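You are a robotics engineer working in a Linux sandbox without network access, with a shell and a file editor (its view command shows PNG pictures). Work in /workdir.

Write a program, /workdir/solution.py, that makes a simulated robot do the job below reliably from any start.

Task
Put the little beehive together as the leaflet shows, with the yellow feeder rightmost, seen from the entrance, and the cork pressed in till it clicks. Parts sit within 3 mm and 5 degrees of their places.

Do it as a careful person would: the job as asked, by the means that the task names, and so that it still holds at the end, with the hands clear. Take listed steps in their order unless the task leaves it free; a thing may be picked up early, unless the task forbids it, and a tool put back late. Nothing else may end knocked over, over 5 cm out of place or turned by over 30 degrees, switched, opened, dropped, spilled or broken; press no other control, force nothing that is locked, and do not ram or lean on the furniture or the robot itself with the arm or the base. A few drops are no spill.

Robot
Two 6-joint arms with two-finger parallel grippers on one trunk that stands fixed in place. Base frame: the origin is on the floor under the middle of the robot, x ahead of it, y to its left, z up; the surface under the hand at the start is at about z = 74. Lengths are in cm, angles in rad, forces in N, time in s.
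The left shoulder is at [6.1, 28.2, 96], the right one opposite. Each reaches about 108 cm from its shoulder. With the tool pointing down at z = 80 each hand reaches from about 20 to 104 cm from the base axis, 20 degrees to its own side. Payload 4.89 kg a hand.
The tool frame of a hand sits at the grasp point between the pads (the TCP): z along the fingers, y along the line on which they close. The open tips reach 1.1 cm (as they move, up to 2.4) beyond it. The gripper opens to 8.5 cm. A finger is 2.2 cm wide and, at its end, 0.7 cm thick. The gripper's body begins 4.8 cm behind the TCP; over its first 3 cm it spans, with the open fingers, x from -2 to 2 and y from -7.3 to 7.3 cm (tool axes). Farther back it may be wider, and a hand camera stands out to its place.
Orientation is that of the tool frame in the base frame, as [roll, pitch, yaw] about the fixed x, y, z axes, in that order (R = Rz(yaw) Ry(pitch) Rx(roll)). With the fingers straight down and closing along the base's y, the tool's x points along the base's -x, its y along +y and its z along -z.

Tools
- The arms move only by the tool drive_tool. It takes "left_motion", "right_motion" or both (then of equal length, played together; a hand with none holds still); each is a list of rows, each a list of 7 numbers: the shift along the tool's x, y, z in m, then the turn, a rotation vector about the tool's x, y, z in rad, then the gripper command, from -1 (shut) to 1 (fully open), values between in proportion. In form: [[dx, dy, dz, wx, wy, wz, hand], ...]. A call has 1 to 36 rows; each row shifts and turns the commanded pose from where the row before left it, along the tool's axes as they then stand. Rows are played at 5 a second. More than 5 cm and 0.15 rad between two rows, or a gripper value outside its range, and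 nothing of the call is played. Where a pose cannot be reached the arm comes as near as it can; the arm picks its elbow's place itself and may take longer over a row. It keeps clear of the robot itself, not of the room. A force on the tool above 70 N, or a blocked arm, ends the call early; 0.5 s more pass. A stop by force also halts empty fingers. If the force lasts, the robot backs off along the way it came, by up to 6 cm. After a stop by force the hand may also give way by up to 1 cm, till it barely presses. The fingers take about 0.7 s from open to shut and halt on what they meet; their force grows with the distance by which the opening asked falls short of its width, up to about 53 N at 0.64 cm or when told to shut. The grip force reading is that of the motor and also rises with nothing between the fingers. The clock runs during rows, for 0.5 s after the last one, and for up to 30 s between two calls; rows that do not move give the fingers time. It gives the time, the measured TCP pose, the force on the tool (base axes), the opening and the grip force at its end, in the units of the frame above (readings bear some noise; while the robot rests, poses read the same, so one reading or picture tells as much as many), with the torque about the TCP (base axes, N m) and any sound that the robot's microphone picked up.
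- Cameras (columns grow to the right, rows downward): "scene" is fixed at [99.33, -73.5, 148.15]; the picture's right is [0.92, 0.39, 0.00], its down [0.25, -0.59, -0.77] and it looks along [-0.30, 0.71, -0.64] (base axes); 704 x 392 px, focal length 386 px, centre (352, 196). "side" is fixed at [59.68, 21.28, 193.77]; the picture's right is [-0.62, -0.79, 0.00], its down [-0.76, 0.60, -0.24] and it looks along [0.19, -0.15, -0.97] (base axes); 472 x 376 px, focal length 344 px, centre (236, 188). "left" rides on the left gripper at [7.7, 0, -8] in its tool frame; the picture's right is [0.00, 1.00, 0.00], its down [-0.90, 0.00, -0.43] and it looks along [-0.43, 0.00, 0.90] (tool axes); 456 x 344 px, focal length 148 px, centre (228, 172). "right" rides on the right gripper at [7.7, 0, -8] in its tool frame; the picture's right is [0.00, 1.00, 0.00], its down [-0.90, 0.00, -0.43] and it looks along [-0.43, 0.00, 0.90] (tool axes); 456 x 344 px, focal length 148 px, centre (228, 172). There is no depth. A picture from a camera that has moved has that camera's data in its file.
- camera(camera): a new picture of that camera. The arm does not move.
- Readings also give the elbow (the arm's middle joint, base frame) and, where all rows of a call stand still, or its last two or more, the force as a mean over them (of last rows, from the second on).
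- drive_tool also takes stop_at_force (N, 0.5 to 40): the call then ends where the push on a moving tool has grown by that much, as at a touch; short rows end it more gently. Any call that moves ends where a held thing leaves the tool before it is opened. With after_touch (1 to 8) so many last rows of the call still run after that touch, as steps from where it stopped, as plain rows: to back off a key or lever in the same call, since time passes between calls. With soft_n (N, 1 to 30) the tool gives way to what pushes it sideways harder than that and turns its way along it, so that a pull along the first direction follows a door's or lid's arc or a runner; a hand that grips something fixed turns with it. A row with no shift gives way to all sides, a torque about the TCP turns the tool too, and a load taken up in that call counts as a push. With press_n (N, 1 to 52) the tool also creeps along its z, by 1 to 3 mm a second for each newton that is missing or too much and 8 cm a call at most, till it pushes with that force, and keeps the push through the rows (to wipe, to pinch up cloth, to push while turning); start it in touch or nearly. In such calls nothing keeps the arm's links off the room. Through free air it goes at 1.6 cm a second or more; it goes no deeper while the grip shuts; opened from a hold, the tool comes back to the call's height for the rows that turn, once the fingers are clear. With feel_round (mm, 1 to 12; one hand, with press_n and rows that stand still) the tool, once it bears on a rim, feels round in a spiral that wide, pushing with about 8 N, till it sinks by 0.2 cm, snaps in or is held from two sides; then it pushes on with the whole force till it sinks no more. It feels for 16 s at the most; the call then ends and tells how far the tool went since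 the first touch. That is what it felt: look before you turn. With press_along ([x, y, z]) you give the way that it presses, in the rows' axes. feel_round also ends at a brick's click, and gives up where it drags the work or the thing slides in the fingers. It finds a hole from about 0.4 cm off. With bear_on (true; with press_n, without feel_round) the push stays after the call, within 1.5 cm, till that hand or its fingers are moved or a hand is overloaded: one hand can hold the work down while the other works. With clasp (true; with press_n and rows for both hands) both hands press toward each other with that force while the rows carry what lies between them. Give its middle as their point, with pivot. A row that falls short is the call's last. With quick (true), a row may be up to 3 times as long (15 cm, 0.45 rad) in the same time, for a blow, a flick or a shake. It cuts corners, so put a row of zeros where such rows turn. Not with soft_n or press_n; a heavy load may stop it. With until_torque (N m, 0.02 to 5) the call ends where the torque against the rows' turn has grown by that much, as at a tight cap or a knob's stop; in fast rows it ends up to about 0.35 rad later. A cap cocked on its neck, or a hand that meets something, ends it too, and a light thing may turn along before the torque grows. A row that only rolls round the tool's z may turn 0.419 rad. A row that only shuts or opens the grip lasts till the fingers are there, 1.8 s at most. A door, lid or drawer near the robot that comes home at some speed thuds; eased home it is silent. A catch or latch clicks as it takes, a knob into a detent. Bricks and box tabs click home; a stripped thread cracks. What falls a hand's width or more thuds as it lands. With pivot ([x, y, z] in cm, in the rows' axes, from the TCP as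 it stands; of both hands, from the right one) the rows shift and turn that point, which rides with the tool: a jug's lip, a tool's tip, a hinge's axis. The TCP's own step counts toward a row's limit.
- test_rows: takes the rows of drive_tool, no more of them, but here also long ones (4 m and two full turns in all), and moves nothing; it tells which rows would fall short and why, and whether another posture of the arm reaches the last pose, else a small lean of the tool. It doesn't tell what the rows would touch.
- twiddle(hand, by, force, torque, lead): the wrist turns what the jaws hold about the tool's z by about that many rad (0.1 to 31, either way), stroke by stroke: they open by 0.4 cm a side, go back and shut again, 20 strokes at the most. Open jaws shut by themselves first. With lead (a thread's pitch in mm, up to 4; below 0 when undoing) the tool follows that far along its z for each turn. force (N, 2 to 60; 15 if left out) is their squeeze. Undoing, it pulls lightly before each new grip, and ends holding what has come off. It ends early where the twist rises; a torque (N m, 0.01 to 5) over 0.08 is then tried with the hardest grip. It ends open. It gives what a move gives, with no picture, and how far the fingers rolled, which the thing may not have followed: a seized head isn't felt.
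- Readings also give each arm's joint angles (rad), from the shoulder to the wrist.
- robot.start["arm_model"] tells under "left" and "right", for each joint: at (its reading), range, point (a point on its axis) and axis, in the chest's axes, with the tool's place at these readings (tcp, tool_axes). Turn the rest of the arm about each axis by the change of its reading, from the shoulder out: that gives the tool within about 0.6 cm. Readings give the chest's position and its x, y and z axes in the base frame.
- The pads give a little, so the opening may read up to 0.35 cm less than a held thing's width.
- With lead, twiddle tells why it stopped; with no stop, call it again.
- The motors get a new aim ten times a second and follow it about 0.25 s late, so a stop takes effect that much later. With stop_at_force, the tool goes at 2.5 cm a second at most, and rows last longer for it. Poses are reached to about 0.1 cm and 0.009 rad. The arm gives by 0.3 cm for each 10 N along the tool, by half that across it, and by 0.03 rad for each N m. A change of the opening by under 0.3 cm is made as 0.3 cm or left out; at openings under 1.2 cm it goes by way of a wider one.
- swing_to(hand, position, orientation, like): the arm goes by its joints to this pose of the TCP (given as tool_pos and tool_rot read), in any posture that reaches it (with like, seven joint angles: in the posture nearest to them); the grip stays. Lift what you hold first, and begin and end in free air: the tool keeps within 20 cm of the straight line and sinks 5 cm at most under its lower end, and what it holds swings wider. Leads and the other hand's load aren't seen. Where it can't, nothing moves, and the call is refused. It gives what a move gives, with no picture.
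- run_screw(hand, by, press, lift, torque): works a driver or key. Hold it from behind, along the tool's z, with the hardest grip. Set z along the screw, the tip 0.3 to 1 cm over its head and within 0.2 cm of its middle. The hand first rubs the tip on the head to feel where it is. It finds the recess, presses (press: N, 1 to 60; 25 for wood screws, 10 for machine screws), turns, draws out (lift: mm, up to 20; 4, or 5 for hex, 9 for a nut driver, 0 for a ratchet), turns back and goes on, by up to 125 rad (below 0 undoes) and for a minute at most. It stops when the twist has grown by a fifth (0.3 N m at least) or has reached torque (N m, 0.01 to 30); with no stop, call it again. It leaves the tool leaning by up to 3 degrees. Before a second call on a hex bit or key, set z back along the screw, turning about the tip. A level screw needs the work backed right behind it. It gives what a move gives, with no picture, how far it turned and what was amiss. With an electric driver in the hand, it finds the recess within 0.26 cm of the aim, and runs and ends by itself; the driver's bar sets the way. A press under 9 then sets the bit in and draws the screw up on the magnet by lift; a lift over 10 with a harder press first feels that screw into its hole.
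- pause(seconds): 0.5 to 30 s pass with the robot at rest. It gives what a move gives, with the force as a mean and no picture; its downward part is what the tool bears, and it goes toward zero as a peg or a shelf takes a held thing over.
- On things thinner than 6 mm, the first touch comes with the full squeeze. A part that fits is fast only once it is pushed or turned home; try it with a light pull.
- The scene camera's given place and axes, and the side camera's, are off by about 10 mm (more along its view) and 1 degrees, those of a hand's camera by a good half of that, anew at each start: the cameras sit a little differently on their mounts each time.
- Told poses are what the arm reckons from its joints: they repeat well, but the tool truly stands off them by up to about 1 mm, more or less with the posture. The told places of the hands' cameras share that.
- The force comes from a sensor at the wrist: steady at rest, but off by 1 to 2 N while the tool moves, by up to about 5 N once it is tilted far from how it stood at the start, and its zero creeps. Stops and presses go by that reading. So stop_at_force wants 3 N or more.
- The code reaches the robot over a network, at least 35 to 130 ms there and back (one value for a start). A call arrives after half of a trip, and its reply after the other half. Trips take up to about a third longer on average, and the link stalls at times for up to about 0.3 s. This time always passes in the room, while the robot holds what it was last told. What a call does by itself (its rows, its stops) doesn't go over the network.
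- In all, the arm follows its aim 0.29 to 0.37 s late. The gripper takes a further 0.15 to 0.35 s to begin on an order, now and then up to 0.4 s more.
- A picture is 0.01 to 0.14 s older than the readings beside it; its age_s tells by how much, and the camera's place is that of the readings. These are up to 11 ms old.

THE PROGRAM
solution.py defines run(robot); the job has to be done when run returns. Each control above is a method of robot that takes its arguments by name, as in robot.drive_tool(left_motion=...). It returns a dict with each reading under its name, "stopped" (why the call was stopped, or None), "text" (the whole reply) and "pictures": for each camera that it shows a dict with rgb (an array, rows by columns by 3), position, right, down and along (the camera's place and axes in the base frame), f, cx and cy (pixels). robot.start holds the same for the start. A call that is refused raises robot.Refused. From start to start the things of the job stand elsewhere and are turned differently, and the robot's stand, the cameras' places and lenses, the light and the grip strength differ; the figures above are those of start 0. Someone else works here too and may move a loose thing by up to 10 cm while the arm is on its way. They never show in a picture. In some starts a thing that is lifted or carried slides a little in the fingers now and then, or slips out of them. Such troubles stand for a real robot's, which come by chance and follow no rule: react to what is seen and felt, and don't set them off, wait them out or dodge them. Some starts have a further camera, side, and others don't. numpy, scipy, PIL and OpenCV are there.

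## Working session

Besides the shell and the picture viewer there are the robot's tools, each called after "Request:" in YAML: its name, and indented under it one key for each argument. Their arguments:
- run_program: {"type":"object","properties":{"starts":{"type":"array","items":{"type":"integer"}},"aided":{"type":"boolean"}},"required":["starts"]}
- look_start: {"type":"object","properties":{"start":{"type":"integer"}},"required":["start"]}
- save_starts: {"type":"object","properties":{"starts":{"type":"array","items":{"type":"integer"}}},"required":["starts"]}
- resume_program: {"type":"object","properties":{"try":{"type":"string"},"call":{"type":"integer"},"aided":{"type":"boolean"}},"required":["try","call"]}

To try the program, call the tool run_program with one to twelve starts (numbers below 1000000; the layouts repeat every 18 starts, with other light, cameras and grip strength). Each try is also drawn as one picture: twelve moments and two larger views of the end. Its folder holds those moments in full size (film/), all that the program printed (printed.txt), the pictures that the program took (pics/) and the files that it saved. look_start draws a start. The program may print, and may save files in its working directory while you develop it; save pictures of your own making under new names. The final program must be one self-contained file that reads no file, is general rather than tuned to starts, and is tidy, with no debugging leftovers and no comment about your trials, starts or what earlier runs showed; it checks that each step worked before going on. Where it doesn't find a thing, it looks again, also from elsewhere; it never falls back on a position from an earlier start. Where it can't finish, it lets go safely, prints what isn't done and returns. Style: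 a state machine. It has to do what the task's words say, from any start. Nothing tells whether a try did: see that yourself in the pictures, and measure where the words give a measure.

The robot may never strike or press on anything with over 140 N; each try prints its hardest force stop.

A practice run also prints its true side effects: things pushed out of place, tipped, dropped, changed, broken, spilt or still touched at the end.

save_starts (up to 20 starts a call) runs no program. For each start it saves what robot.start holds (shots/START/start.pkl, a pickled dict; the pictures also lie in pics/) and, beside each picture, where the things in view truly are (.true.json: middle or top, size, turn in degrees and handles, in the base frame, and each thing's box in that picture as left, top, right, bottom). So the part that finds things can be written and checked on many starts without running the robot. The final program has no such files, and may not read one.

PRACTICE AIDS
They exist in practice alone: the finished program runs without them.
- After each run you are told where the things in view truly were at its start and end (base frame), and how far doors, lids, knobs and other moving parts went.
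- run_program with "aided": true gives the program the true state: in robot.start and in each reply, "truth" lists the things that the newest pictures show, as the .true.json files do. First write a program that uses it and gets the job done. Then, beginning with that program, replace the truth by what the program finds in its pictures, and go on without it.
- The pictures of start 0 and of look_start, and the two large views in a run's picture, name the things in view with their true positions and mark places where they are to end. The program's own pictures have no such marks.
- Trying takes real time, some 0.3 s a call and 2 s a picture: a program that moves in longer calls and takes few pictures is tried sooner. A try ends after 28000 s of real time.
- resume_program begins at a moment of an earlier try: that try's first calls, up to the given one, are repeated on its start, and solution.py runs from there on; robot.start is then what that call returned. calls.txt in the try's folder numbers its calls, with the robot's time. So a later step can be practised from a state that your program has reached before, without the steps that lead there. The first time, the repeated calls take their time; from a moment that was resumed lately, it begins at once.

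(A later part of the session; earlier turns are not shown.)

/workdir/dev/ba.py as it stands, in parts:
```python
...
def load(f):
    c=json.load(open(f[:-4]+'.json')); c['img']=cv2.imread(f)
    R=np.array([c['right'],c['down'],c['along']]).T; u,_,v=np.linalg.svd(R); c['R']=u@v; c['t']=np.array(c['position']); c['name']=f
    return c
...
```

```bash
cd /workdir && cat src/a_head.py src/b_solids.py src/c_gripper.py
```

```text
"""Assembles the little beehive with a two-armed robot.

The parts are found with the hand cameras by fitting solid models to the pictures.  A state machine
then takes them one by one, in the leaflet's order, through find, grasp, carry, seat and check.
Lengths are in cm and angles in rad; a pose is a 4 x 4 matrix in the robot's base frame.
"""
import itertools
from dataclasses import dataclass, field

import cv2
import numpy as np
from scipy.spatial import ConvexHull
from scipy.spatial.transform import Rotation

HANDS = ("left", "right")
UP = np.array([0.0, 0.0, 1.0])


# ---------------------------------------------------------------------------------------- poses

def shift(x=0.0, y=0.0, z=0.0):
    pose = np.eye(4)
    pose[:3, 3] = x, y, z
    return pose


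def turn(x=0.0, y=0.0, z=0.0):
    """The pose of a rotation vector."""
    pose = np.eye(4)
    pose[:3, :3] = cv2.Rodrigues(np.array([x, y, z], float))[0]
    return pose


def upright(x, y, z, yaw):
    return shift(x, y, z) @ turn(z=yaw)


def inverse(pose):
    out = np.eye(4)
    out[:3, :3] = pose[:3, :3].T
    out[:3, 3] = -pose[:3, :3].T @ pose[:3, 3]
    return out


def carried(pose, points):
    return points @ pose[:3, :3].T + pose[:3, 3]


def rotation_vector(pose):
    return Rotation.from_matrix(pose[:3, :3]).as_rotvec()


def yaw_of(pose):
    return np.arctan2(pose[1, 0] - pose[0, 1], pose[0, 0] + pose[1, 1])


def tilt_of(pose):
    return np.arccos(np.clip(pose[2, 2], -1, 1))


def apart(a, b):
    """Distance and angle between two poses."""
    return np.linalg.norm(a[:3, 3] - b[:3, 3]), np.linalg.norm(rotation_vector(inverse(a) @ b))


def blend(a, b, share):
    """The pose that lies this share of the straight way from a to b."""
    pose = a @ turn(*share * rotation_vector(inverse(a) @ b))
    pose[:3, 3] = a[:3, 3] + share * (b[:3, 3] - a[:3, 3])
    return pose


def wrapped(angle, period=2 * np.pi):
    return (angle + period / 2) % period - period / 2


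def unit(vectors):
    return vectors / np.maximum(np.linalg.norm(vectors, axis=-1, keepdims=True), 1e-9)


# --------------------------------------------------------------------------------------- solids

PAINTS = {  # red, green and blue of a face that looks up, with the table's top for comparison
    "unknown": (100, 100, 100), "table": (85, 120, 92), "pine": (200, 158, 98), "cedar": (180, 120, 70),
    "blue": (90, 135, 175), "cream": (215, 208, 180), "mint": (122, 155, 125), "slate": (150, 150, 152),
    "red": (175, 55, 45), "yellow": (215, 185, 45), "honey": (190, 150, 50), "brood": (120, 75, 30),
    "wire": (100, 115, 105), "black": (30, 28, 26)}
PAINT = {name: number for number, name in enumerate(PAINTS)}
COLOURS = np.array(list(PAINTS.values()), float)


def box(x0, x1, y0, y1, z0, z1):
    return np.array(list(itertools.product((x0, x1), (y0, y1), (z0, z1))), float)


def prism(outline, axis, low, high):
    """An outline in the two other axes, drawn out along this axis."""
    return np.vstack([np.insert(np.array(outline, float), axis, end, axis=1) for end in (low, high)])


def ring(half_x, half_y, outline):
    """Four mitred walls round a rectangle; the outline is in (distance outward, height)."""
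    out, z = np.array(outline, float).T
    corner = {(sx, sy): np.c_[sx * (half_x + out), sy * (half_y + out), z] for sx in (-1, 1) for sy in (-1, 1)}
    return [np.vstack([corner[a], corner[b]]) for a, b in
            (((-1, -1), (1, -1)), ((-1, 1), (1, 1)), ((-1, -1), (-1, 1)), ((1, -1), (1, 1)))]


def lathe(*circles, sides=20):
    angles = np.arange(sides) * 2 * np.pi / sides
    return np.vstack([np.c_[r * np.cos(angles), r * np.sin(angles), np.full(sides, z)] for r, z in circles])


def mirrored(solid, x=False, y=False):
    return [solid * [sx, sy, 1] for sx in ((1, -1) if x else (1,)) for sy in ((1, -1) if y else (1,))]


class Model:
    """A rigid shape made of painted convex solids, with points along its edges."""

    def __init__(self, **solids_by_paint):
        painted = [(PAINT[paint], solid) for paint, solids in solids_by_paint.items() for solid in solids]
        self.paints = np.array([paint for paint, _ in painted])
        faces, points, directions = [], [], []
        for _, solid in painted:
            planes = ConvexHull(solid).equations
            planes = planes[np.unique(planes.round(4) + 0.0, axis=0, return_index=True)[1]]
            faces.append(planes)
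            on_face = np.abs(solid @ planes[:, :3].T + planes[:, 3]) < 1e-3
            for a, b in itertools.combinations(range(len(solid)), 2):
                if (on_face[a] & on_face[b]).sum() >= 2:
                    count = int(np.linalg.norm(solid[b] - solid[a]) / 0.3) + 1
                    points.append(solid[a] + np.outer((np.arange(count) + 0.5) / count, solid[b] - solid[a]))
                    directions.append(np.tile(unit(solid[b] - solid[a]), (count, 1)))
        self.planes = np.tile(np.float32([0, 0, 0, -1e3]), (len(faces), max(map(len, faces)), 1))
        for row, planes in zip(self.planes, faces):
            row[:len(planes)] = planes
        points, directions = np.vstack(points), np.vstack(directions)
        self.low, self.high = points.min(axis=0), points.max(axis=0)
        self.middle = (self.low + self.high) / 2
        self.radius = np.linalg.norm(self.high - self.middle)
        once = np.unique(points.round(2) + 0.0, axis=0, return_index=True)[1]
        once = once[self._is_edge(points[once], directions[once])]
        self.points, self.directions = points[once], directions[once]

    def _is_edge(self, points, directions):
        """False for seams that are buried or lie in a flat face of one paint."""
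        u = unit(np.cross(directions, [0.31, 0.53, 0.79]))
        v = np.cross(directions, u)
        around = []
        for angle in np.arange(16) * np.pi / 8:
            gaps = self._gaps(points + 0.02 * (np.cos(angle) * u + np.sin(angle) * v))
            around.append(np.where(gaps.min(axis=1) < 1e-4, self.paints[gaps.argmin(axis=1)], -1))
        around = np.array(around)
        filled = (around >= 0).sum(axis=0)
        one_paint = ((around == around.max(axis=0)) | (around < 0)).all(axis=0)
        return (filled < 16) & ~((filled == 8) & one_paint)

    def _gaps(self, points):
        return (np.einsum("nk,spk->nsp", points.astype(np.float32), self.planes[..., :3], optimize=True)
                + self.planes[..., 3]).max(axis=2)

    def distance(self, points):
        """About how far the points lie outside the shape; below zero inside."""
        return self._gaps(points).min(axis=1)

    def cast(self, origin, rays):
        """For each unit ray: how far it goes, and the paint and normal of the face that it meets."""
        solids, faces = self.planes.shape[:2]
        normals = self.planes[..., :3].reshape(-1, 3)
        slope = (normals @ rays.T.astype(np.float32)).reshape(solids, faces, -1)
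        slope[np.abs(slope) < 1e-9] = 1e-9
        reach = -(self.planes @ np.r_[origin, 1].astype(np.float32))[..., None] / slope
        entering = np.where(slope < 0, reach, -np.inf)
        enter = entering.max(axis=1)
        enter[(enter > np.where(slope > 0, reach, np.inf).min(axis=1)) | (enter < 0)] = np.inf
        solid, each = enter.argmin(axis=0), np.arange(len(rays))
        face = entering[solid, :, each].argmax(axis=1)
        return enter[solid, each], self.paints[solid], self.planes[solid, face, :3]


def cast(things, origin, rays):
    """Follows unit rays among (model, pose) pairs: depth, paint, normal and the number of the thing met."""
    depth, paint = np.full(len(rays), np.inf), np.zeros(len(rays), int)
    normal, met = np.tile(UP, (len(rays), 1)), np.full(len(rays), -1)
    for number, (model, pose) in enumerate(things):
        start, local = (origin - pose[:3, 3]) @ pose[:3, :3], rays @ pose[:3, :3]
        ends = (np.array([model.low - 0.05, model.high + 0.05]) - start)[:, None] / (local + 1e-12)
        enter, leave = ends.min(axis=0).max(axis=1), ends.max(axis=0).min(axis=1)
        near = np.flatnonzero((enter < leave) & (leave > 0) & (enter < depth))
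        if len(near):
            reach, paints, normals = model.cast(start, local[near])
            nearer = reach < depth[near]
            near = near[nearer]
            depth[near], paint[near], met[near] = reach[nearer], paints[nearer], number
            normal[near] = normals[nearer] @ pose[:3, :3].T
    return depth, paint, normal, met


# -------------------------------------------------------------------------------------- gripper

FULL_OPENING = 8.5
CAMERA_MOUNT = shift(7.7, 0, -8.0) @ turn(y=-0.4456) @ turn(z=np.pi / 2)


def tip_length(opening):
    """How far the finger tips reach beyond the TCP; the fingers swing on a parallelogram."""
    return np.sqrt(5.715 ** 2 - (opening / 2 - 0.49) ** 2) - 3.23


def link(a, b, radius, half_width):
    """A flat bar with rounded ends between two (y, z) points."""
    rim = radius * np.array([[np.cos(k * np.pi / 4), np.sin(k * np.pi / 4)] for k in range(8)])
    outline = np.vstack([rim + a, rim + b])
    return prism(outline[ConvexHull(outline).vertices], 0, -half_width, half_width)


def finger_solids(opening):
    """The solids of both fingers and their links, in the tool frame."""
    y, z = opening / 2, tip_length(opening)
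    inner, outer = np.array([y + 0.78, z - 4.46]), np.array([y + 2.57, z - 5.11])
    swing = np.arctan2(3.76, 4.3) - np.arctan2(y - 0.49, z + 3.23)
    knuckle = np.array([3.06, -8.31]) + 3.18 * np.array([np.cos(swing - 0.13), np.sin(swing - 0.13)])
    one = [prism([(y, z), (y + 0.7, z), (y + 0.75, z - 3.75), (y, z - 3.75)], 0, -1.1, 1.1),
           prism([(y + 0.7, z - 0.6), (y + 1.4, z - 3.3), (y + 0.7, z - 3.75)], 0, -0.75, 0.75),
           link(inner, outer, 0.6, 1.35), link(outer, knuckle, 0.6, 1.35),
           link(inner, (1.27, -7.66), 0.65, 1.95), link(knuckle, (3.06, -8.31), 0.6, 1.0)]
    return [solid for part in one for solid in mirrored(part, y=True)]


PALM = [box(-1.9, 1.9, -2.0, 2.0, -8.0, -4.8), lathe((3.0, -7.0), (3.75, -8.5), (3.75, -15.0), sides=12)]
```

```bash
cd /workdir && cat src/d_view.py dev/pmodels.py
```

```text
# ------------------------------------------------------------------------------------- pictures

class View:
    """A picture with its camera's pose and the pixels that the gripper doesn't cover."""

    def __init__(self, picture, pose, clear=None):
        self.image = cv2.GaussianBlur(np.asarray(picture["rgb"], np.float32), (0, 0), 0.6)
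        self.pose, self.eye = pose, pose[:3, 3]
        self.focal = picture["f"]
        self.centre = np.array([picture["cx"], picture["cy"]]) - 0.5
        self.clear = np.ones(self.image.shape[:2], np.uint8) if clear is None else clear

    def project(self, points):
        local = (points - self.eye) @ self.pose[:3, :3]
        return np.where(local[..., 2:] > 0.5, self.focal * local[..., :2] / np.maximum(local[..., 2:], 0.5)
                        + self.centre, -1e4)

    def rays(self, pixels):
        flat = (pixels - self.centre) / self.focal
        return unit(np.c_[flat, np.ones(len(flat))]) @ self.pose[:3, :3].T

    def sees(self, pixels):
        rows, columns = self.clear.shape
        u, v = np.moveaxis(np.rint(pixels).astype(int), -1, 0)
        inside = (u >= 2) & (u < columns - 2) & (v >= 2) & (v < rows - 2)
        return inside & (self.clear[np.clip(v, 0, rows - 1), np.clip(u, 0, columns - 1)] > 0)

    def colours(self, pixels):
        """The colours at a two-dimensional array of pixels."""
        return cv2.remap(self.image, pixels.astype(np.float32), None, cv2.INTER_CUBIC, borderMode=cv2.BORDER_REPLICATE)


def camera_pose(picture):
    pose = shift(*picture["position"])
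    pose[:3, :3] = Rotation.from_matrix(np.array([picture["right"], picture["down"], picture["along"]]).T).as_matrix()
    return pose


def clear_of_gripper(picture, mount, opening):
    """The mask of the pixels that the hand's own gripper leaves free."""
    view = View(picture, mount)
    covered = np.zeros_like(view.clear)
    for solid in finger_solids(opening) + PALM:
        pixels = view.project(solid)
        pixels = pixels[pixels[:, 0] > -1e4].astype(np.int32)
        cv2.fillConvexPoly(covered, cv2.convexHull(pixels), 1)
    return 1 - cv2.dilate(covered, cv2.getStructuringElement(cv2.MORPH_ELLIPSE, (7, 7)))


def weighted_chroma(change):
    """A change of log colour, with its hue part stressed: shadows alter that part least."""
    return 2.0 * change - change.mean(axis=-1, keepdims=True)


@dataclass
class Marks:
    """Points on a model's visible edges, and where the picture has fitting edges across them."""
    view: View
    points: np.ndarray      # in the model's frame
    pixels: np.ndarray
    normals: np.ndarray
    weights: np.ndarray
    contrast: np.ndarray    # the expected change of colour along the normal; zero where unknown
    offsets: np.ndarray = None
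    strengths: np.ndarray = None

    def search(self, reach):
        """Finds up to four edges within so many pixels of each mark."""
        steps = np.arange(-reach - 1.5, reach + 1.6, 0.5)
        line = self.pixels[:, None] + steps[:, None] * self.normals[:, None]
        along = (self.normals @ [[0, 1], [-1, 0]])[:, None]
        colours = sum(self.view.colours(line + side * along) for side in (-1, 0, 1)) / 3
        level = colours[:, np.abs(steps) <= 4].mean(axis=1, keepdims=True)
        level = 0.6 * level + 0.4 * level.mean(axis=2, keepdims=True) + 8
        change = weighted_chroma((colours[:, 3:] - colours[:, :-3]) / level)
        known = self.contrast.any(axis=1)[:, None]
        score = np.where(known, np.einsum("nsc,nc->ns", change, self.contrast), np.linalg.norm(change, axis=2))
        before, here, after = score[:, :-2], score[:, 1:-1], score[:, 2:]
        peak = (here > before) & (here >= after) & (here > 0.03) & self.view.sees(line[:, 2:-3])
        offsets = steps[2:-3] + 0.25 + 0.25 * (after - before) / np.maximum(2 * here - before - after, 1e-6)
        strengths = np.where(peak, here ** 2 / (here ** 2 + 0.11 ** 2), 0)
        best = np.argsort(-strengths, axis=1)[:, :4]
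        self.offsets = np.take_along_axis(np.where(peak, offsets, 0), best, axis=1)
        self.strengths = np.take_along_axis(strengths, best, axis=1)
        return self

    def moves(self, pose):
        """How far each mark lies along its normal when the model is at this pose."""
        return ((self.view.project(carried(pose, self.points)) - self.pixels) * self.normals).sum(axis=1)

    def slopes(self, pose):
        """The change of moves with small shifts and turns in the model's own axes."""
        base = self.moves(pose)
        return np.stack([(self.moves(pose @ nudge(1e-3 * axis)) - base) / 1e-3 for axis in np.eye(6)], axis=1)


def nudge(six):
    return shift(*six[:3]) @ turn(*six[3:])


def edge_marks(view, model, pose, others):
    """Marks the edges that the model, among the other things, ought to show in this view."""
    things = [(model, pose)] + others
    points = carried(pose, model.points)
    pixels = view.project(points)
    kept = np.flatnonzero(view.sees(pixels))
    sight = points[kept] - view.eye
    kept = kept[cast(things, view.eye, unit(sight))[0] > np.linalg.norm(sight, axis=1) - 0.03]
    pixels = pixels[kept]
    run = (view.project(points[kept] + 0.01 * model.directions[kept] @ pose[:3, :3].T) - pixels) * 30
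    normals = unit(run) @ [[0, 1], [-1, 0]]
    beside = pixels + np.array([-1.7, -0.45, 0.45, 1.7])[:, None, None] * normals
    _, paint, facing, _ = cast(things, view.eye, view.rays(beside.reshape(-1, 2)))
    paint, facing = paint.reshape(4, -1), facing.reshape(4, -1, 3)
    shade = np.log(COLOURS[paint] * (0.55 + 0.45 * np.maximum(facing[..., 2:], 0)))
    contrast = weighted_chroma(shade[2] - shade[1])
    size = np.linalg.norm(contrast, axis=1)
    unknown = (paint[1:3] == PAINT["unknown"]).any(axis=0)
    alone = (np.abs(shade[0] - shade[1]).max(axis=1) < 0.15) & (np.abs(shade[3] - shade[2]).max(axis=1) < 0.15)
    weights = (np.minimum(np.linalg.norm(run, axis=1), 4) * np.where(alone, 1, 0.35)
               * np.where(unknown, 0.6, np.clip(2 * size - 0.4, 0, 1)))
    good = weights > 0.1
    return Marks(view, model.points[kept][good], pixels[good], normals[good], weights[good],
                 (unit(contrast) * ~unknown[:, None])[good])


@dataclass
class Fit:
    pose: np.ndarray
    match: float = 0.0      # the share of the expected edges that the pictures show
    length: float = 0.0     # pixels of edge that were expected
    spread: np.ndarray = field(default_factory=lambda: np.full(6, np.inf))


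def agreement(offsets, strengths, moves, width):
    return strengths * np.exp(-0.5 * ((offsets - moves[..., None]) / width) ** 2)


def best_jump(marks, pose, leeway, reach):
    """The nudge within the leeway that lays most marks on edges, by a narrowing random search."""
    slopes = np.vstack([m.slopes(pose) for m in marks])
    offsets, strengths, weights = (np.concatenate([getattr(m, name) for m in marks])
                                   for name in ("offsets", "strengths", "weights"))
    chance = np.random.default_rng(0)
    some = chance.choice(len(weights), 240, p=weights / weights.sum())
    steps = np.arange(-reach - 2, reach + 2.1, 0.25)
    span = np.minimum(leeway, reach / (np.sqrt((slopes[some] ** 2).mean(axis=0)) + 1e-6))
    best = np.zeros((1, 6))
    for count, share, width in ((3000, 1, 1.6), (1500, 0.25, 1.2), (1000, 0.1, 0.9)):
        table = agreement(offsets[some], strengths[some], steps[:, None], width).max(axis=2)
        tries = np.vstack([best, best[chance.integers(len(best), size=count)]
                           + share * span * chance.uniform(-1, 1, (count, 6))])
        rows = np.clip(np.rint((tries @ slopes[some].T - steps[0]) * 4).astype(int), 0, len(steps) - 1)
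        score = table[rows, np.arange(len(some))].mean(axis=1) - 0.01 * ((tries / (leeway + 1e-9)) ** 2).sum(axis=1)
        best = tries[np.argsort(-score)[:12]]
    return best[0]


def settle(marks, pose, prior, leeway):
    """Robust least squares of the marks on their edges, held toward the prior pose."""
    offsets, strengths, weights = (np.concatenate([getattr(m, name) for m in marks])
                                   for name in ("offsets", "strengths", "weights"))
    slopes = np.vstack([m.slopes(pose) for m in marks])
    stiffness = np.diag(1 / (leeway + 1e-5) ** 2)
    for width in (1.3, 1.0, 0.8, 0.6, 0.6, 0.6):
        moves = np.concatenate([m.moves(pose) for m in marks])
        agree = agreement(offsets, strengths, moves, width)
        misses = offsets[np.arange(len(moves)), agree.argmax(axis=1)] - moves
        trust = weights * agree.max(axis=1) / 2
        away = inverse(prior) @ pose
        normal = slopes.T @ (trust[:, None] * slopes) + stiffness
        pull = slopes.T @ (trust * misses) - stiffness @ np.r_[away[:3, 3], rotation_vector(away)]
        pose = pose @ nudge(np.linalg.solve(normal, pull))
    match = weights @ agreement(offsets, strengths, moves, 0.9).max(axis=1) / weights.sum()
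    return Fit(pose, match, weights.sum(), np.sqrt(np.diag(np.linalg.inv(normal))))


def fit(views, model, guess, others, leeway, reach=8):
    """Fits the model's pose to the views.  leeway: three shifts and three turns, in the model's axes."""
    leeway = np.array(leeway, float)
    result = Fit(guess)
    for far in (reach, 3):
        marks = [edge_marks(view, model, result.pose, others) for view in views]
        marks = [m.search(far) for m in marks if len(m.points)]
        if sum(len(m.points) for m in marks) < 8:
            return Fit(guess)
        jump = best_jump(marks, result.pose, leeway, far) if far > 3 else np.zeros(6)
        result = settle(marks, result.pose @ nudge(jump), guess, leeway)
    return result

import sys
exec(''.join(open('/workdir/src/'+f).read() for f in ('a_head.py','b_solids.py','c_gripper.py','d_view.py')))
D=dict(ci0=0.66,ci1=0.85,seat=0.6,spig=0.6,spo=0.6,wall=0.0,
       ledge=2.6,tooth=1.5,rail=5.1,pitch=3.4,nb=1.0,nt=1.35,railb=3.0,
       plate=1.0,hole=0.92,grid=0.5,fplate=0.8,gap=3.65,board=5.0,boardz=0.8,px0=2.0,py0=-5.55,py1=-7.05,pw=0.3,ph=1.3,
       bar=1.2,body=4.8,cham=0.3,side=0.5,comb=0.7,bbar=0.5,
       rx=9.6,eave=1.2,apex=4.0,ridge=0.7,rt=0.25,rlen=7.6,rch=0.2,
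       head=1.3,stem=0.95,stem2=0.8,notchw=1.2,notchh=0.6,
       rkx=8.6,rko=6.25,rki=5.8,rkr=5.05,rkb=0.8,rkledge=1.2,rktooth=0.0,rktop=0.0,rknb=1.05,rknt=1.35,rkpitch=4.3)
def tier(H,d):
    walls=ring(7.6,5.8,[(d['wall'],0),(d['spo'],0),(d['spo'],H-d['seat']),(d['wall'],H-d['seat'])])
    skin=ring(7.6,5.8,[(d['spo'],d['spig']),(1.2,d['spig']),(1.2,H-d['seat']),(d['spo'],H-d['seat'])])+ring(7.6,5.8,[(d['ci0'],H-d['seat']),(1.2,H-d['seat']),(1.2,H),(d['ci1'],H)])
    return walls,skin
def teeth(pitch,nb,nt,end,z0,z1,y0,y1):
    out=[]
    for k in range(5):
        c=(k-2)*pitch; a,b=pitch/2-nb,pitch/2-nt
        o=[(c-a,z0),(c+a,z0),(c+b,z1),(c-b,z1)]
        if k==0: o[0]=(-end,z0);o[3]=(-end,z1)
        if k==4: o[1]=(end,z0);o[2]=(end,z1)
        out+=mirrored(prism(o,1,y0,y1),y=True)
    return out
def hivebox(H,paint,d):
    w,s=tier(H,d)
    w+=mirrored(box(-7.6,7.6,d['rail'],5.8,H-d['railb'],H-d['ledge']),y=True)+teeth(d['pitch'],d['nb'],d['nt'],7.6,H-d['ledge'],H-d['tooth'],d['rail'],5.8)
    return Model(**{'pine':w,paint:s})
def cover(d):
    w,s=tier(3.0,d)
    a=np.arange(17)*np.pi/8;h=d['hole']
    for k in range(16):
        c=np.array([[np.cos(a[k]),np.sin(a[k])],[np.cos(a[k+1]),np.sin(a[k+1])]])
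        w.append(prism(np.vstack([c*h,c/np.abs(c).max(1,keepdims=True)*[7.6,5.8]]),2,0.5,d['plate']))
    return Model(pine=w,mint=s)
def excluder(d):
    w,s=tier(3.0,d); return Model(pine=w+s,wire=[box(-7.6,7.6,-5.8,5.8,0.2,d['grid'])])
def floor(d):
    H=3.8;g=d['gap'];S=[]
    for o in ([(0,0),(1.2,0),(1.2,H-d['seat']),(0,H-d['seat'])],[(d['ci0'],H-d['seat']),(1.2,H-d['seat']),(1.2,H),(d['ci1'],H)]):
        f,*rest=ring(7.6,5.8,o); f=f.copy(); f[:,0]=np.maximum(f[:,0],g); S+=rest+mirrored(f,x=True)
    S+=[box(-7.6,7.6,-5.8,5.8,0,d['fplate']),box(-g,g,-7,-5.8,0,d['fplate']),box(-d['board'],d['board'],-10,-7,0,d['boardz'])]
    S+=mirrored(box(d['px0'],g,d['py0'],d['py0']+d['pw'],d['fplate'],d['ph']),x=True)+mirrored(box(d['px0'],g,d['py1']-d['pw'],d['py1'],d['fplate'],d['ph']),x=True)
    return Model(cedar=S)
def frame(H,paint,comb,d):
    z=H-d['bar'];b=d['body'];c=d['cham']
    S=[prism([(-5.7,H),(5.7,H),(5.7,z+c),(5.7-c,z),(-5.7+c,z),(-5.7,z+c)],0,-.9,.9),box(-.9,.9,-b,b,0,d['bbar'])]+mirrored(box(-.9,.9,b-d['side'],b,d['bbar'],z),y=True)
    return Model(**{paint:S,comb:[box(-d['comb'],d['comb'],-b+d['side'],b-d['side'],d['bbar'],z)]})
def roof(d):
    r=d['ridge'];c=d['rch']
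    return Model(slate=mirrored(prism([(0,d['apex']),(r,d['apex']),(d['rx'],d['eave']),(d['rx']-0.05,d['eave']-d['rt']),(0,d['apex']-d['rt'])],1,-7.6,7.6),x=True),
                 cedar=[box(-r,r,-d['rlen'],d['rlen'],d['apex']-0.001,5.4)],cream=[prism([(-8.2,0),(8.2,0),(8.2,1.2),(0,3.5),(-8.2,1.2)],1,-6.4,6.4)])
def cork(d): return Model(pine=[lathe((1.5,2.1),(1.5,2.1-d['head'])),lathe((d['stem'],2.1-d['head']),(d['stem2'],0))])
def block(d): return Model(red=[box(-3.5,3.5,-.6,.6,d['notchh'],1.95)]+mirrored(box(d['notchw'],3.5,-.6,.6,0,d['notchh']),x=True))
def rack(H,d):
    x=d['rkx'];l=H-d['rkledge']
    return Model(cedar=[box(-x,x,-d['rko'],d['rko'],0,d['rkb'])]+mirrored(box(-x,x,d['rki'],d['rko'],0,H+d['rktop']),y=True)+mirrored(box(-x,x,d['rkr'],d['rki'],0,l),y=True)+teeth(d['rkpitch'],d['rknb'],d['rknt'],x,l,H+d['rktooth'],d['rkr'],d['rki']))
MAKE={'deep hive box':lambda d:hivebox(11.6,'blue',d),'shallow hive box':lambda d:hivebox(8.4,'cream',d),'inner cover':cover,'queen excluder':excluder,'hive floor':floor,
 'deep frame':lambda d:frame(9.8,'cedar','brood',d),'shallow frame':lambda d:frame(6.6,'pine','honey',d),'frame feeder':lambda d:frame(9.8,'yellow','black',d),'hive roof':roof,'cork bung':cork,'entrance block':block,
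 'deep rack':lambda d:rack(11.4,d),'shallow rack':lambda d:rack(8.2,d)}
def tpose(t):
    T=upright(*t['centre'][:2],t['centre'][2]-t['size'][2]/2,np.radians(t['yaw']))
    if abs(T[2,3]-74)<0.11:T[2,3]=74
    return T@shift(y=1.5) if t['name']=='hive floor' else T
```

```bash
cd /workdir && cat dev/dims.py dev/data.py dev/overlay.py dev/kin.py dev/base1.py dev/logs.py dev/sheet.py dev/truths.py dev/ba.py solution.py; python3 -c "
import pickle
d,objs,vd,CAL=pickle.load(open('dev/dims.pkl','rb'))
print({k:round(v,2) for k,v in d.items()})"
```

```text
from data import *
from truths import truth
import pmodels,pickle,itertools
from scipy.spatial import cKDTree
np.set_printoptions(precision=3,suppress=True,linewidth=170)
class Raw:
    def __init__(s,**k): s.solids=[x for v in k.values() for x in v]
def raw(n,d):
    keep=pmodels.Model;pmodels.Model=Raw
    try: return MAKE[n](d).solids
    finally: pmodels.Model=keep
def sources(m,solids):
    src=np.zeros((len(m.points),4));done=np.zeros(len(m.points),bool)
    for k,s in enumerate(solids):
        for a,b in itertools.combinations(range(len(s)),2):
            e=s[b]-s[a]
            if e@e<1e-9: continue
            f=(m.points-s[a])@e/(e@e);ok=(np.linalg.norm(s[a]+f[:,None]*e-m.points,axis=1)<1e-4)&(f>0)&(f<1)&~done
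            src[ok]=np.c_[np.tile([k,a,b],(ok.sum(),1)),f[ok]];done|=ok
    return src
def pts(src,solids):
    off=np.cumsum([0]+[len(s) for s in solids]);V=np.vstack(solids);k,a,b=src[:,:3].astype(int).T
    return V[off[k]+a]*(1-src[:,3:])+V[off[k]+b]*src[:,3:]
TABLE=Model(table=[box(60,128,-58,66,70,74)])
def solve(objs,files,d,free,iters=5,perview=1.0):
    """objs: list of [name,pose,filter(file)]"""
    vd={f:np.zeros(6) for f,w in files};bias=0
    for it in range(iters):
        M={n:MAKE[n](d) for n in set(o[0] for o in objs)};dP={}
        for n in M:
            s=raw(n,d);src=sources(M[n],s);p0=pts(src,s)
            dP[n]=np.stack([(pts(src,raw(n,{**d,k:d[k]+1e-3}))-p0)/1e-3 for k in free],-1) if free else np.zeros((len(p0),3,0))
        trees={n:cKDTree(M[n].points) for n in M}
        N=13+3*len(objs)+len(free)+6*len(files);rows=[];O=[];S=[];W=[];who=[]
        for fi,(f,w) in enumerate(files):
            h='left' if 'left' in f else 'right'
            v=mkview(f,w,CAL[h]+vd[f])
            here=[i for i,o in enumerate(objs) if o[2](f)]
            for i in here:
                n,T,_=objs[i]
                if np.linalg.norm(T[:3,3]-v.eye)>45: continue
                m=edge_marks(v,M[n],T,[(M[objs[j][0]],objs[j][1]) for j in here if j!=i]+[(TABLE,np.eye(4))])
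                if len(m.points)<10: continue
                m.search(4);sl=m.slopes(T);J=np.zeros((len(m.points),N),'f4')
                J[:,13+3*i:16+3*i]=sl[:,[0,1,5]]
                J[:,13+3*len(objs):13+3*len(objs)+len(free)]=np.einsum('nk,nkp->np',sl[:,:3],dP[n][trees[n].query(m.points)[1]])
                P=carried(inverse(v.pose)@T,m.points);base=147.5*P[:,:2]/P[:,2:]
                Jc=np.stack([(((lambda Q:147.5*Q[:,:2]/Q[:,2:])(carried(inverse(nudge(1e-4*a)),P))-base)*m.normals).sum(1)/1e-4 for a in np.eye(6)],1)
                c=0 if h=='left' else 6;J[:,c:c+6]=Jc;J[:,N-6*len(files)+6*fi:][:,:6]=Jc
                J[:,12]=-np.sign(m.contrast.sum(1))
                rows.append(J);O.append(m.offsets);S.append(m.strengths);W.append(m.weights);who+=[i]*len(J)
        J=np.vstack(rows);O=np.vstack(O);S=np.vstack(S);W=np.concatenate(W);who=np.array(who)
        sig=np.r_[[1,1,1,.05,.05,.05]*2,1,[1,1,.1]*len(objs),[0.15]*len(free),np.tile([.03,.03,.03,.0015,.0015,.0015],len(files))*perview]
        cur=np.zeros(N);cur[N-6*len(files):]=np.concatenate([vd[f] for f,w in files]);x=np.zeros(N);x[12]=bias
        for width in ((2.5,2,1.5,1.2,1,.8) if it<2 else (1,.8,.6,.6)):
            mv=J@x;ag=agreement(O,S,mv,width);miss=O[np.arange(len(mv)),ag.argmax(1)]-mv;tr=W*ag.max(1)/4
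            H=J.T@(tr[:,None].astype('f4')*J)+np.diag(sig**-2.);x+=np.linalg.solve(H,J.T@(tr*miss)-(cur+x)/sig**2)
        CAL['left']=CAL['left']+x[:6];CAL['right']=CAL['right']+x[6:12];bias=x[12]
        for i,o in enumerate(objs): o[1]=o[1]@upright(*x[13+3*i:15+3*i],0,x[15+3*i])
        for k,dx in zip(free,x[13+3*len(objs):]): d[k]+=dx
        for fi,(f,w) in enumerate(files): vd[f]=vd[f]+x[N-6*len(files)+6*fi:][:6]
        a=agreement(O,S,J@x,0.9).max(1);print(it,len(W),'match',round(W@a/W.sum(),3),'rms',np.sqrt(tr@miss**2/tr.sum()).round(3),'bias',round(bias,3),flush=True)
    sd=np.sqrt(np.diag(np.linalg.inv(H)))
    print({k:(round(float(d[k]),2),round(float(s),2)) for k,s in zip(free,sd[13+3*len(objs):])})
    print({k:np.round(v,4).tolist() for k,v in CAL.items()},'perview sd',np.std(list(vd.values()),0).round(4).tolist())
    for i,o in enumerate(objs): print(o[0],o[1][:2,3],np.degrees(yaw_of(o[1])).round(1),(W[who==i]@a[who==i]/W[who==i].sum()).round(2),end='; ')
    return vd
if __name__=='__main__':
    P='../runs/004_start0/pics/';Q='../runs/005_start0/pics/'
    files=[(f,8.5) for f in sorted(glob.glob(P+'*_left.png')+glob.glob(P+'*_right.png'))]+[(Q+n+'.png',w) for n,w in(('007_left',8.5),('019_left',4),('036_left',8.5),('038_left',8.5),('043_right',8.5),('045_right',8.5))]
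    old=lambda f:'005_start0' in f or int(f.split('/')[-1][:3])<=26
    objs=[[t['name'],tpose(t),old if t['name']=='hive roof' else lambda f:True] for t in truth(0)]
    objs+=[['hive roof',upright(77.6,-11.2,74,np.radians(4)),lambda f:not old(f) and int(f.split('/')[-1][:3])>30],['deep rack',upright(75.03,48.3,74,np.radians(-8)),lambda f:True],['shallow rack',upright(73.35,-31.45,74,np.radians(12)),lambda f:True]]
    d=dict(D)
    try: d.update(pickle.load(open('dims.pkl','rb'))[0])
    except Exception: pass
    vd=solve(objs,files,d,[k for k in D if k not in('rkpitch',)]+['rkpitch'])
    pickle.dump((d,[o[:2] for o in objs],vd,CAL),open('dims.pkl','wb'))
from overlay import *
import json,glob
from PIL import Image
def picture(f):
    c=json.load(open(f[:-4]+'.json'));c['rgb']=np.array(Image.open(f).convert('RGB'));return c
def mkview(f,opening=8.5,cal=None):
    p=picture(f);x=nudge(CAL['left' if 'left' in f else 'right'] if cal is None else cal)
    v=View(p,camera_pose(p)@x,clear_of_gripper(p,CAMERA_MOUNT@x,opening));v.name=f;return v
from pmodels import *
from ba import load,corr
CAL={'left':np.array([-0.004,-0.374,-0.12,-0.0048,-0.0036,-0.0001]),'right':np.array([-0.0117,-0.0934,0.3919,0.0034,0.0035,-0.012])}
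def overlay(f,things,which,S=5,pad=8,crop=None,cal=None,maxw=900):
    c=load(f);R,t=corr(c,CAL['left' if 'left' in f else 'right'] if cal is None else cal)
    P=np.vstack([carried(things[i][1],things[i][0].points) for i in which])
    d=np.linalg.norm(P-t,axis=1);dep=cast(things,t,(P-t)/d[:,None])[0];P=P[dep>d-0.03]
    q=(P-t)@R;uv=147.5*q[:,:2]/q[:,2:]+[227.5,171.5]
    if crop is None:
        lo=np.maximum(uv.min(0)-pad,0).astype(int);hi=np.minimum(uv.max(0)+pad,[456,344]).astype(int)
    else: lo=np.array(crop[:2]);hi=np.array(crop[2:])
    S=min(S,maxw/max(hi-lo))
    im=c['img'][lo[1]:hi[1],lo[0]:hi[0]];im=cv2.resize(im,None,fx=S,fy=S,interpolation=cv2.INTER_CUBIC)
    im=(255*np.clip(im/np.percentile(im,99.7),0,1)**0.8).astype('u1')
    for p in ((uv-lo+0.5)*S-0.5): cv2.circle(im,tuple(int(round(v)) for v in p),1,(255,0,255),-1)
    return im
def tile(ims,cols):
    rows=[ims[i:i+cols] for i in range(0,len(ims),cols)]
    W=max(sum(i.shape[1] for i in r) for r in rows);out=[]
    for r in rows:
        h=max(i.shape[0] for i in r);o=np.zeros((h,W,3),'u1');x=0
        for i in r:o[:i.shape[0],x:x+i.shape[1]]=i;x+=i.shape[1]
        out.append(o)
    return np.vstack(out)
import numpy as np, pickle
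from scipy.spatial.transform import Rotation as Rot
def rotm(a,t):
    K=np.array([[0,-a[2],a[1]],[a[2],0,-a[0]],[-a[1],a[0],0]])
    return np.eye(3)+np.sin(t)*K+(1-np.cos(t))*K@K
class Arm:
    def __init__(s,start,h):
        m=start['arm_model'][h]
        s.at=np.array(m['at']); s.rng=np.array(m['range']); s.pt=np.array(m['point']); s.ax=np.array(m['axis'])
        s.tcp=np.array(m['tcp']); s.R=np.array(m['tool_axes']).T
        s.c=np.array(start['chest position']); s.C=np.array(start['chest axes']).T
        s.idx=[i for i in range(7) if np.linalg.norm(s.ax[i])>0.5]
    def fk(s,q):
        R=s.C.copy(); t=s.c.copy(); pts=[];axs=[]
        for i in s.idx:
            pts.append(R@s.pt[i]+t); axs.append(R@s.ax[i])
            Ri=rotm(s.ax[i]/np.linalg.norm(s.ax[i]),q[i]-s.at[i])
            t=t+R@(s.pt[i]-Ri@s.pt[i]); R=R@Ri
        return R@s.tcp+t,R@s.R,np.array(pts),np.array(axs)
    def ik(s,p,R,q0,it=60):
        q=np.array(q0,float)
        for k in range(it):
            pp,RR,pts,axs=s.fk(q)
            e=np.r_[p-pp,20*Rot.from_matrix(R@RR.T).as_rotvec()]
            if np.linalg.norm(e)<0.01: break
            J=np.vstack([np.cross(axs,pp-pts).T,20*axs.T])
            d=np.linalg.solve(J.T@J+0.5*np.eye(6),J.T@e)
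            d*=min(1,0.3/np.abs(d).max())
            q[s.idx]+=d; q=np.clip(q,s.rng[:,0],s.rng[:,1])
        return q,np.linalg.norm(e)
if __name__=='__main__':
    import sys; sys.path.insert(0,'/workdir/dev')
    from base0 import down
    st=pickle.load(open('/workdir/shots/0/start.pkl','rb'))
    a=Arm(st,'right')
    print(a.fk([0.202, 1.066, 0.0, 0.433, 2.098, 1.689, 0.166])[:2], down(0,35))
    for pitch in (0,10,20,30,45,60,80,90):
        out=[]
        for y,z in ((-42,80),(-30,80),(-12,80),(0,80),(10,80),(-12,90),(-12,100),(0,110),(10,110)):
            q=a.at; best=0
            for x in np.arange(70,125,1.0):
                q,e=a.ik(np.array([x,y,z]),down(0,pitch),q)
                if e<0.1 and q[3]>0.2: best=x
                else: break
            out.append((y,z,best))
        print(pitch,[(y,z,int(b)) for y,z,b in out])
import numpy as np, time, pickle
from scipy.spatial.transform import Rotation as Rot
CAM=np.array([7.7,0,-8.0]); LOOK=np.array([-0.431,0,0.902])
def down(yaw_deg=0.0, pitch_deg=0.0, roll=0):
    R0=np.diag([-1.,1.,-1.])
    return Rot.from_euler('z',yaw_deg,degrees=True).as_matrix()@Rot.from_euler('y',-pitch_deg,degrees=True).as_matrix()@Rot.from_euler('x',roll,degrees=True).as_matrix()@R0
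class Bot:
    def __init__(s,robot):
        s.r=robot; s.last=robot.start; s.grip={'left':1.0,'right':1.0}; s.log=[]; s.n=0
    def call(s,name,tag='',**kw):
        r=getattr(s.r,name)(**kw); s.n+=1
        if name!='camera': s.last=r
        s.log.append(dict(n=s.n,name=name,tag=tag,kw=kw,state={k:v for k,v in s.last.items() if k not in('pictures','arm_model')},truth=r.get('truth')))
        return r
    def save(s): pickle.dump(s.log,open('log.pkl','wb'))
    def pic(s,h,tag=''):
        r=s.call('camera',tag,camera=h); print('pic',s.n,h,tag); return r
    def pose(s,h):
        return np.array(s.last[h+'_tool_pos'],float),Rot.from_euler('xyz',s.last[h+'_tool_rot']).as_matrix()
    def rows(s,h,p,R,step=4.5,astep=0.14):
        p0,R0=s.pose(h); p=np.array(p,float)
        rv=Rot.from_matrix(R0.T@R).as_rotvec()
        n=int(max(1,np.ceil(np.linalg.norm(p-p0)/step),np.ceil(np.linalg.norm(rv)/astep)))
        rows=[];Rc=R0
        for i in range(n):
            rows.append([*map(float,Rc.T@(p-p0)/n/100),*map(float,rv/n),s.grip[h]])
            Rc=Rc@Rot.from_rotvec(rv/n).as_matrix()
        return rows
    def move(s,h,p,R=None,w=None,step=4.5,extra=1,**kw):
        if R is None: R=s.pose(h)[1]
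        if w is not None: s.grip[h]=w/4.25-1
        rows=s.rows(h,p,R,step)+[[0,0,0,0,0,0,s.grip[h]]]*extra
        while rows:
            s.call('drive_tool',**{h+'_motion':rows[:36]},**kw); rows=rows[36:]
            if s.last['stopped']: break
        pp,RR=s.pose(h)
        if s.last['stopped'] or np.linalg.norm(pp-p)>0.4: print(h,'->',np.round(p,2),'got',pp,s.last['stopped'],'F',s.last[h+'_wrist_force'])
        return s.last
    def width(s,h,w):
        s.grip[h]=w/4.25-1
        s.call('drive_tool',**{h+'_motion':[[0,0,0,0,0,0,s.grip[h]]]*2})
        print(h,'width',w,s.last[h+'_width'],s.last[h+'_grasp_force'])
    def lookat(s,h,target,dist,yaw,pitch,off=0,tag=''):
        R=down(yaw,pitch)
        look=Rot.from_euler('y',off,degrees=True).as_matrix()@LOOK
        s.move(h,np.array(target)-R@look*dist-R@CAM,R); return s.pic(h,tag)
import pickle,glob,os
def pics(run):
    log=pickle.load(open(glob.glob(f'{run}/**/log.pkl',recursive=True)[0],'rb'))
    files=sorted(f for f in glob.glob(f'{run}/pics/*.png') if not os.path.basename(f).startswith('000'))
    cams=[l for l in log if l['name']=='camera']
    assert len(files)==len(cams),(len(files),len(cams))
    for f,l in zip(files,cams): l['file']=f
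    return cams
import sys,glob
from PIL import Image,ImageDraw
def sheet(files,out,cols=3,scale=1.0,crop=None):
    ims=[Image.open(f).convert('RGB') for f in files]
    if crop: ims=[i.crop(crop) for i in ims]
    ims=[i.resize((int(i.width*scale),int(i.height*scale)),Image.LANCZOS) for i in ims]
    w=max(i.width for i in ims);h=max(i.height for i in ims)
    W=Image.new('RGB',(w*min(cols,len(ims)),h*((len(ims)+cols-1)//cols)))
    for k,(i,f) in enumerate(zip(ims,files)):
        ImageDraw.Draw(i).text((2,2),f.split('/')[-1][:-4],fill=(255,255,0))
        W.paste(i,(k%cols*w,k//cols*h))
    W.save(out)
if __name__=='__main__':
    sheet(sys.argv[4:],sys.argv[1],int(sys.argv[2]),float(sys.argv[3]))
import json,pickle,glob,sys
def truth(s):
    d={}
    out=[]
    for f in glob.glob(f'/workdir/shots/{s}/pics/*.true.json'):
        for t in json.load(open(f))['things']:
            k=(t['name'],tuple(t['centre']))
            if k not in d:
                d[k]=1; out.append(t)
    return sorted(out,key=lambda t:t['name'])
if __name__=='__main__':
  for s in range(18):
    st=pickle.load(open(f'/workdir/shots/{s}/start.pkl','rb'))
    print('---',s,st['left_tool_pos'],st['right_tool_pos'],st['chest position'],[(c,p['rgb'].shape[:2],p['f']) for c,p in st['pictures'].items()])
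    if s<6:
      for t in truth(s):
        print('  ',t['name'],t['centre'],t['size'],t['yaw'],t['tilt'],t['foot_top_z'], [k for k in t if k not in('name','centre','size','yaw','tilt','foot_top_z','box')])
import numpy as np,cv2,json,glob,sys,itertools
from scipy.spatial.transform import Rotation as Rot
from scipy.optimize import least_squares
def load(f):
    c=json.load(open(f[:-4]+'.json')); c['img']=cv2.imread(f)
    R=np.array([c['right'],c['down'],c['along']]).T; u,_,v=np.linalg.svd(R); c['R']=u@v; c['t']=np.array(c['position']); c['name']=f
    return c
def corr(c,x): return c['R']@Rot.from_rotvec(x[3:6]).as_matrix(), c['t']+c['R']@x[:3]
def calib(files):
    C=[load(f) for f in files]
    med=np.median([cv2.cvtColor(c['img'],6) for c in C],0); sd=np.percentile([cv2.cvtColor(c['img'],6) for c in C],80,axis=0)
    mask=(sd<48).astype(np.uint8); mask[:180]=0; mask=255-255*cv2.dilate(mask,np.ones((11,11)))
    sift=cv2.SIFT_create(contrastThreshold=0.012,enable_precise_upscale=True)
    for c in C:
        k,d=sift.detectAndCompute(cv2.cvtColor(c['img'],6),mask); c['k']=np.array([p.pt for p in k]); c['d']=np.sqrt(d/d.sum(1,keepdims=True))
    M=[]
    for i,j in itertools.combinations(range(len(C)),2):
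        if np.linalg.norm(C[i]['t']-C[j]['t'])<2: continue
        m=cv2.BFMatcher().knnMatch(C[i]['d'],C[j]['d'],k=2)
        M+=[(i,j,*C[i]['k'][a.queryIdx],*C[j]['k'][a.trainIdx]) for a,b in m if a.distance<0.72*b.distance]
    M=np.array(M);I=M[:,0].astype(int);J=M[:,1].astype(int)
    def res(x):
        P=[corr(c,x) for c in C];R=np.array([p[0] for p in P]);T=np.array([p[1] for p in P])
        def ray(ix,uv):
            n=(uv-[227.5,171.5])/(147.5*(1+x[6])); n=n*(1+x[7]*(n**2).sum(1,keepdims=True))
            v=np.einsum('nij,nj->ni',R[ix],np.c_[n,np.ones(len(n))]);return v/np.linalg.norm(v,axis=1,keepdims=True)
        a=ray(I,M[:,2:4]);b=ray(J,M[:,4:6]);t=T[J]-T[I];t/=np.linalg.norm(t,axis=1,keepdims=True)
        return 147.5*(np.cross(t,a)*b).sum(1)/np.sqrt((np.cross(t,a)**2).sum(1)+(np.cross(t,b)**2).sum(1))
    x=np.zeros(8)
    k=abs(res(x))<6; M=M[k];I=I[k];J=J[k]
    for s in (2,1,0.4): x=np.r_[least_squares(lambda y:res(np.r_[y,0,0]),x[:6],loss='cauchy',f_scale=s,x_scale=[1,1,1,.02,.02,.02]).x,0,0]
    r=res(x); print(len(M),(abs(r)<1).sum(),np.median(abs(r)),np.round(x,4)); return x
if __name__=='__main__':
    for h in('left','right'): calib(sorted(glob.glob(f'{sys.argv[1]}/pics/*_{h}.png')))
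import numpy as np, time, pickle
from scipy.spatial.transform import Rotation as Rot
CAM=np.array([7.7,0,-8.0]); LOOK=np.array([-0.431,0,0.902])
def down(yaw_deg=0.0, pitch_deg=0.0, roll=0):
    R0=np.diag([-1.,1.,-1.])
    return Rot.from_euler('z',yaw_deg,degrees=True).as_matrix()@Rot.from_euler('y',-pitch_deg,degrees=True).as_matrix()@Rot.from_euler('x',roll,degrees=True).as_matrix()@R0
class Bot:
    def __init__(s,robot):
        s.r=robot; s.last=robot.start; s.grip={'left':1.0,'right':1.0}; s.log=[]; s.n=0
    def call(s,name,tag='',**kw):
        r=getattr(s.r,name)(**kw); s.n+=1
        if name!='camera': s.last=r
        s.log.append(dict(n=s.n,name=name,tag=tag,kw=kw,state={k:v for k,v in s.last.items() if k not in('pictures','arm_model')},truth=r.get('truth')))
        return r
    def save(s): pickle.dump(s.log,open('log.pkl','wb'))
    def pic(s,h,tag=''):
        r=s.call('camera',tag,camera=h); print('pic',s.n,h,tag); return r
    def pose(s,h):
        return np.array(s.last[h+'_tool_pos'],float),Rot.from_euler('xyz',s.last[h+'_tool_rot']).as_matrix()
    def rows(s,h,p,R,step=4.5,astep=0.14):
        p0,R0=s.pose(h); p=np.array(p,float)
        rv=Rot.from_matrix(R0.T@R).as_rotvec()
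        n=int(max(1,np.ceil(np.linalg.norm(p-p0)/step),np.ceil(np.linalg.norm(rv)/astep)))
        rows=[];Rc=R0
        for i in range(n):
            rows.append([*map(float,Rc.T@(p-p0)/n/100),*map(float,rv/n),s.grip[h]])
            Rc=Rc@Rot.from_rotvec(rv/n).as_matrix()
        return rows
    def move(s,h,p,R=None,w=None,step=4.5,extra=1,**kw):
        if R is None: R=s.pose(h)[1]
        if w is not None: s.grip[h]=w/4.25-1
        rows=s.rows(h,p,R,step)+[[0,0,0,0,0,0,s.grip[h]]]*extra
        while rows:
            s.call('drive_tool',**{h+'_motion':rows[:36]},**kw); rows=rows[36:]
            if s.last['stopped']: break
        pp,RR=s.pose(h)
        if s.last['stopped'] or np.linalg.norm(pp-p)>0.4: print(h,'->',np.round(p,2),'got',pp,s.last['stopped'],'F',s.last[h+'_wrist_force'])
        return s.last
    def width(s,h,w):
        s.grip[h]=w/4.25-1
        s.call('drive_tool',**{h+'_motion':[[0,0,0,0,0,0,s.grip[h]]]*2})
        print(h,'width',w,s.last[h+'_width'],s.last[h+'_grasp_force'])
    def lookat(s,h,target,dist,yaw,pitch,off=0,tag=''):
        R=down(yaw,pitch)
        look=Rot.from_euler('y',off,degrees=True).as_matrix()@LOOK
        s.move(h,np.array(target)-R@look*dist-R@CAM,R); return s.pic(h,tag)
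def both(b,L,R):
    a=b.rows('left',*L);c=b.rows('right',*R);n=max(len(a),len(c))+1
    z=[0,0,0,0,0,0,1.0]
    b.call('drive_tool',left_motion=a+[z]*(n-len(a)),right_motion=c+[z]*(n-len(c)))
    b.call('camera',camera='left');b.call('camera',camera='right')
def run(robot):
    b=Bot(robot)
    try:
        for x,z,p,ys in ((72,101,0,(56,32,8)),(88,100,12,(8,32,56))):
            for y in ys: both(b,([x,y,z],down(0,p)),([x,y-64,z],down(0,p)))
        both(b,([80,30,94],down(-85,0)),([80,-30,94],down(85,0)))
        both(b,([80,25,94],down(70,0)),([80,-25,94],down(-70,0)))
    finally: b.save()
{'ci0': np.float64(0.58), 'ci1': np.float64(0.81), 'seat': np.float64(0.55), 'spig': np.float64(0.47), 'spo': np.float64(0.57), 'wall': np.float64(-0.02), 'ledge': np.float64(2.0), 'tooth': np.float64(0.98), 'rail': np.float64(5.1), 'pitch': np.float64(3.5), 'nb': np.float64(0.93), 'nt': np.float64(1.48), 'railb': np.float64(2.98), 'plate': np.float64(1.01), 'hole': np.float64(1.1), 'grid': np.float64(0.58), 'fplate': np.float64(1.26), 'gap': np.float64(3.6), 'board': np.float64(4.98), 'boardz': np.float64(1.19), 'px0': np.float64(2.04), 'py0': np.float64(-5.7), 'py1': np.float64(-7.13), 'pw': np.float64(0.34), 'ph': np.float64(1.8), 'bar': np.float64(0.92), 'body': np.float64(4.69), 'cham': np.float64(-0.1), 'side': np.float64(0.38), 'comb': np.float64(0.77), 'bbar': np.float64(0.96), 'rx': np.float64(9.6), 'eave': np.float64(1.29), 'apex': np.float64(3.71), 'ridge': np.float64(0.86), 'rt': np.float64(0.32), 'rlen': np.float64(7.54), 'rch': np.float64(0.2), 'head': np.float64(1.15), 'stem': np.float64(1.06), 'stem2': np.float64(0.97), 'notchw': np.float64(1.18), 'notchh': np.float64(0.69), 'rkx': np.float64(8.77), 'rko': np.float64(6.38), 'rki': np.float64(5.82), 'rkr': np.float64(5.1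), 'rkb': np.float64(0.79), 'rkledge': np.float64(1.19), 'rktooth': np.float64(-0.17), 'rktop': np.float64(-0.62), 'rknb': np.float64(0.9), 'rknt': np.float64(1.47), 'rkpitch': np.float64(4.3)}
```

View /workdir/start0/pics/000_scene.png

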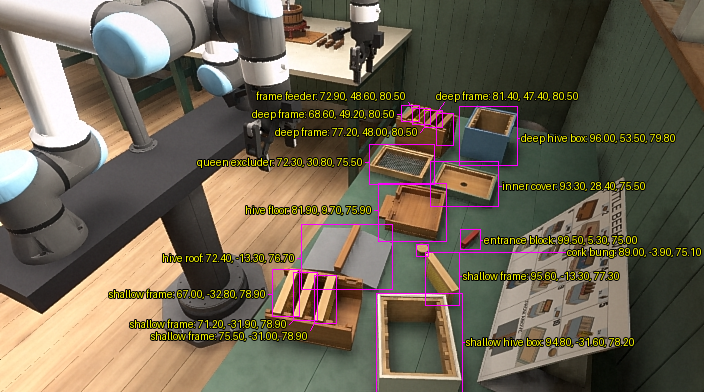

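```bash
cd /workdir && ls runs/006_start23 runs/006_start23/pics | head -60; python3 dev/sheet.py dev/a.png 4 1.0 $(ls runs/006_start23/pics/*_left.png runs/006_start23/pics/*_right.png | head -16)
```

```text
runs/006_start23:
calls.txt
film
film.png
log.pkl
pics
printed.txt
solution.py

runs/006_start23/pics:
000_left.json
000_left.png
000_right.json
000_right.png
000_scene.json
000_scene.png
000_side.json
000_side.png
002_left.json
002_left.png
003_right.json
003_right.png
005_left.json
005_left.png
006_right.json
006_right.png
009_left.json
009_left.png
010_right.json
010_right.png
012_left.json
012_left.png
013_right.json
013_right.png
015_left.json
015_left.png
016_right.json
016_right.png
019_left.json
019_left.png
020_right.json
020_right.png
022_left.json
022_left.png
023_right.json
023_right.png
026_left.json
026_left.png
027_right.json
027_right.png
```

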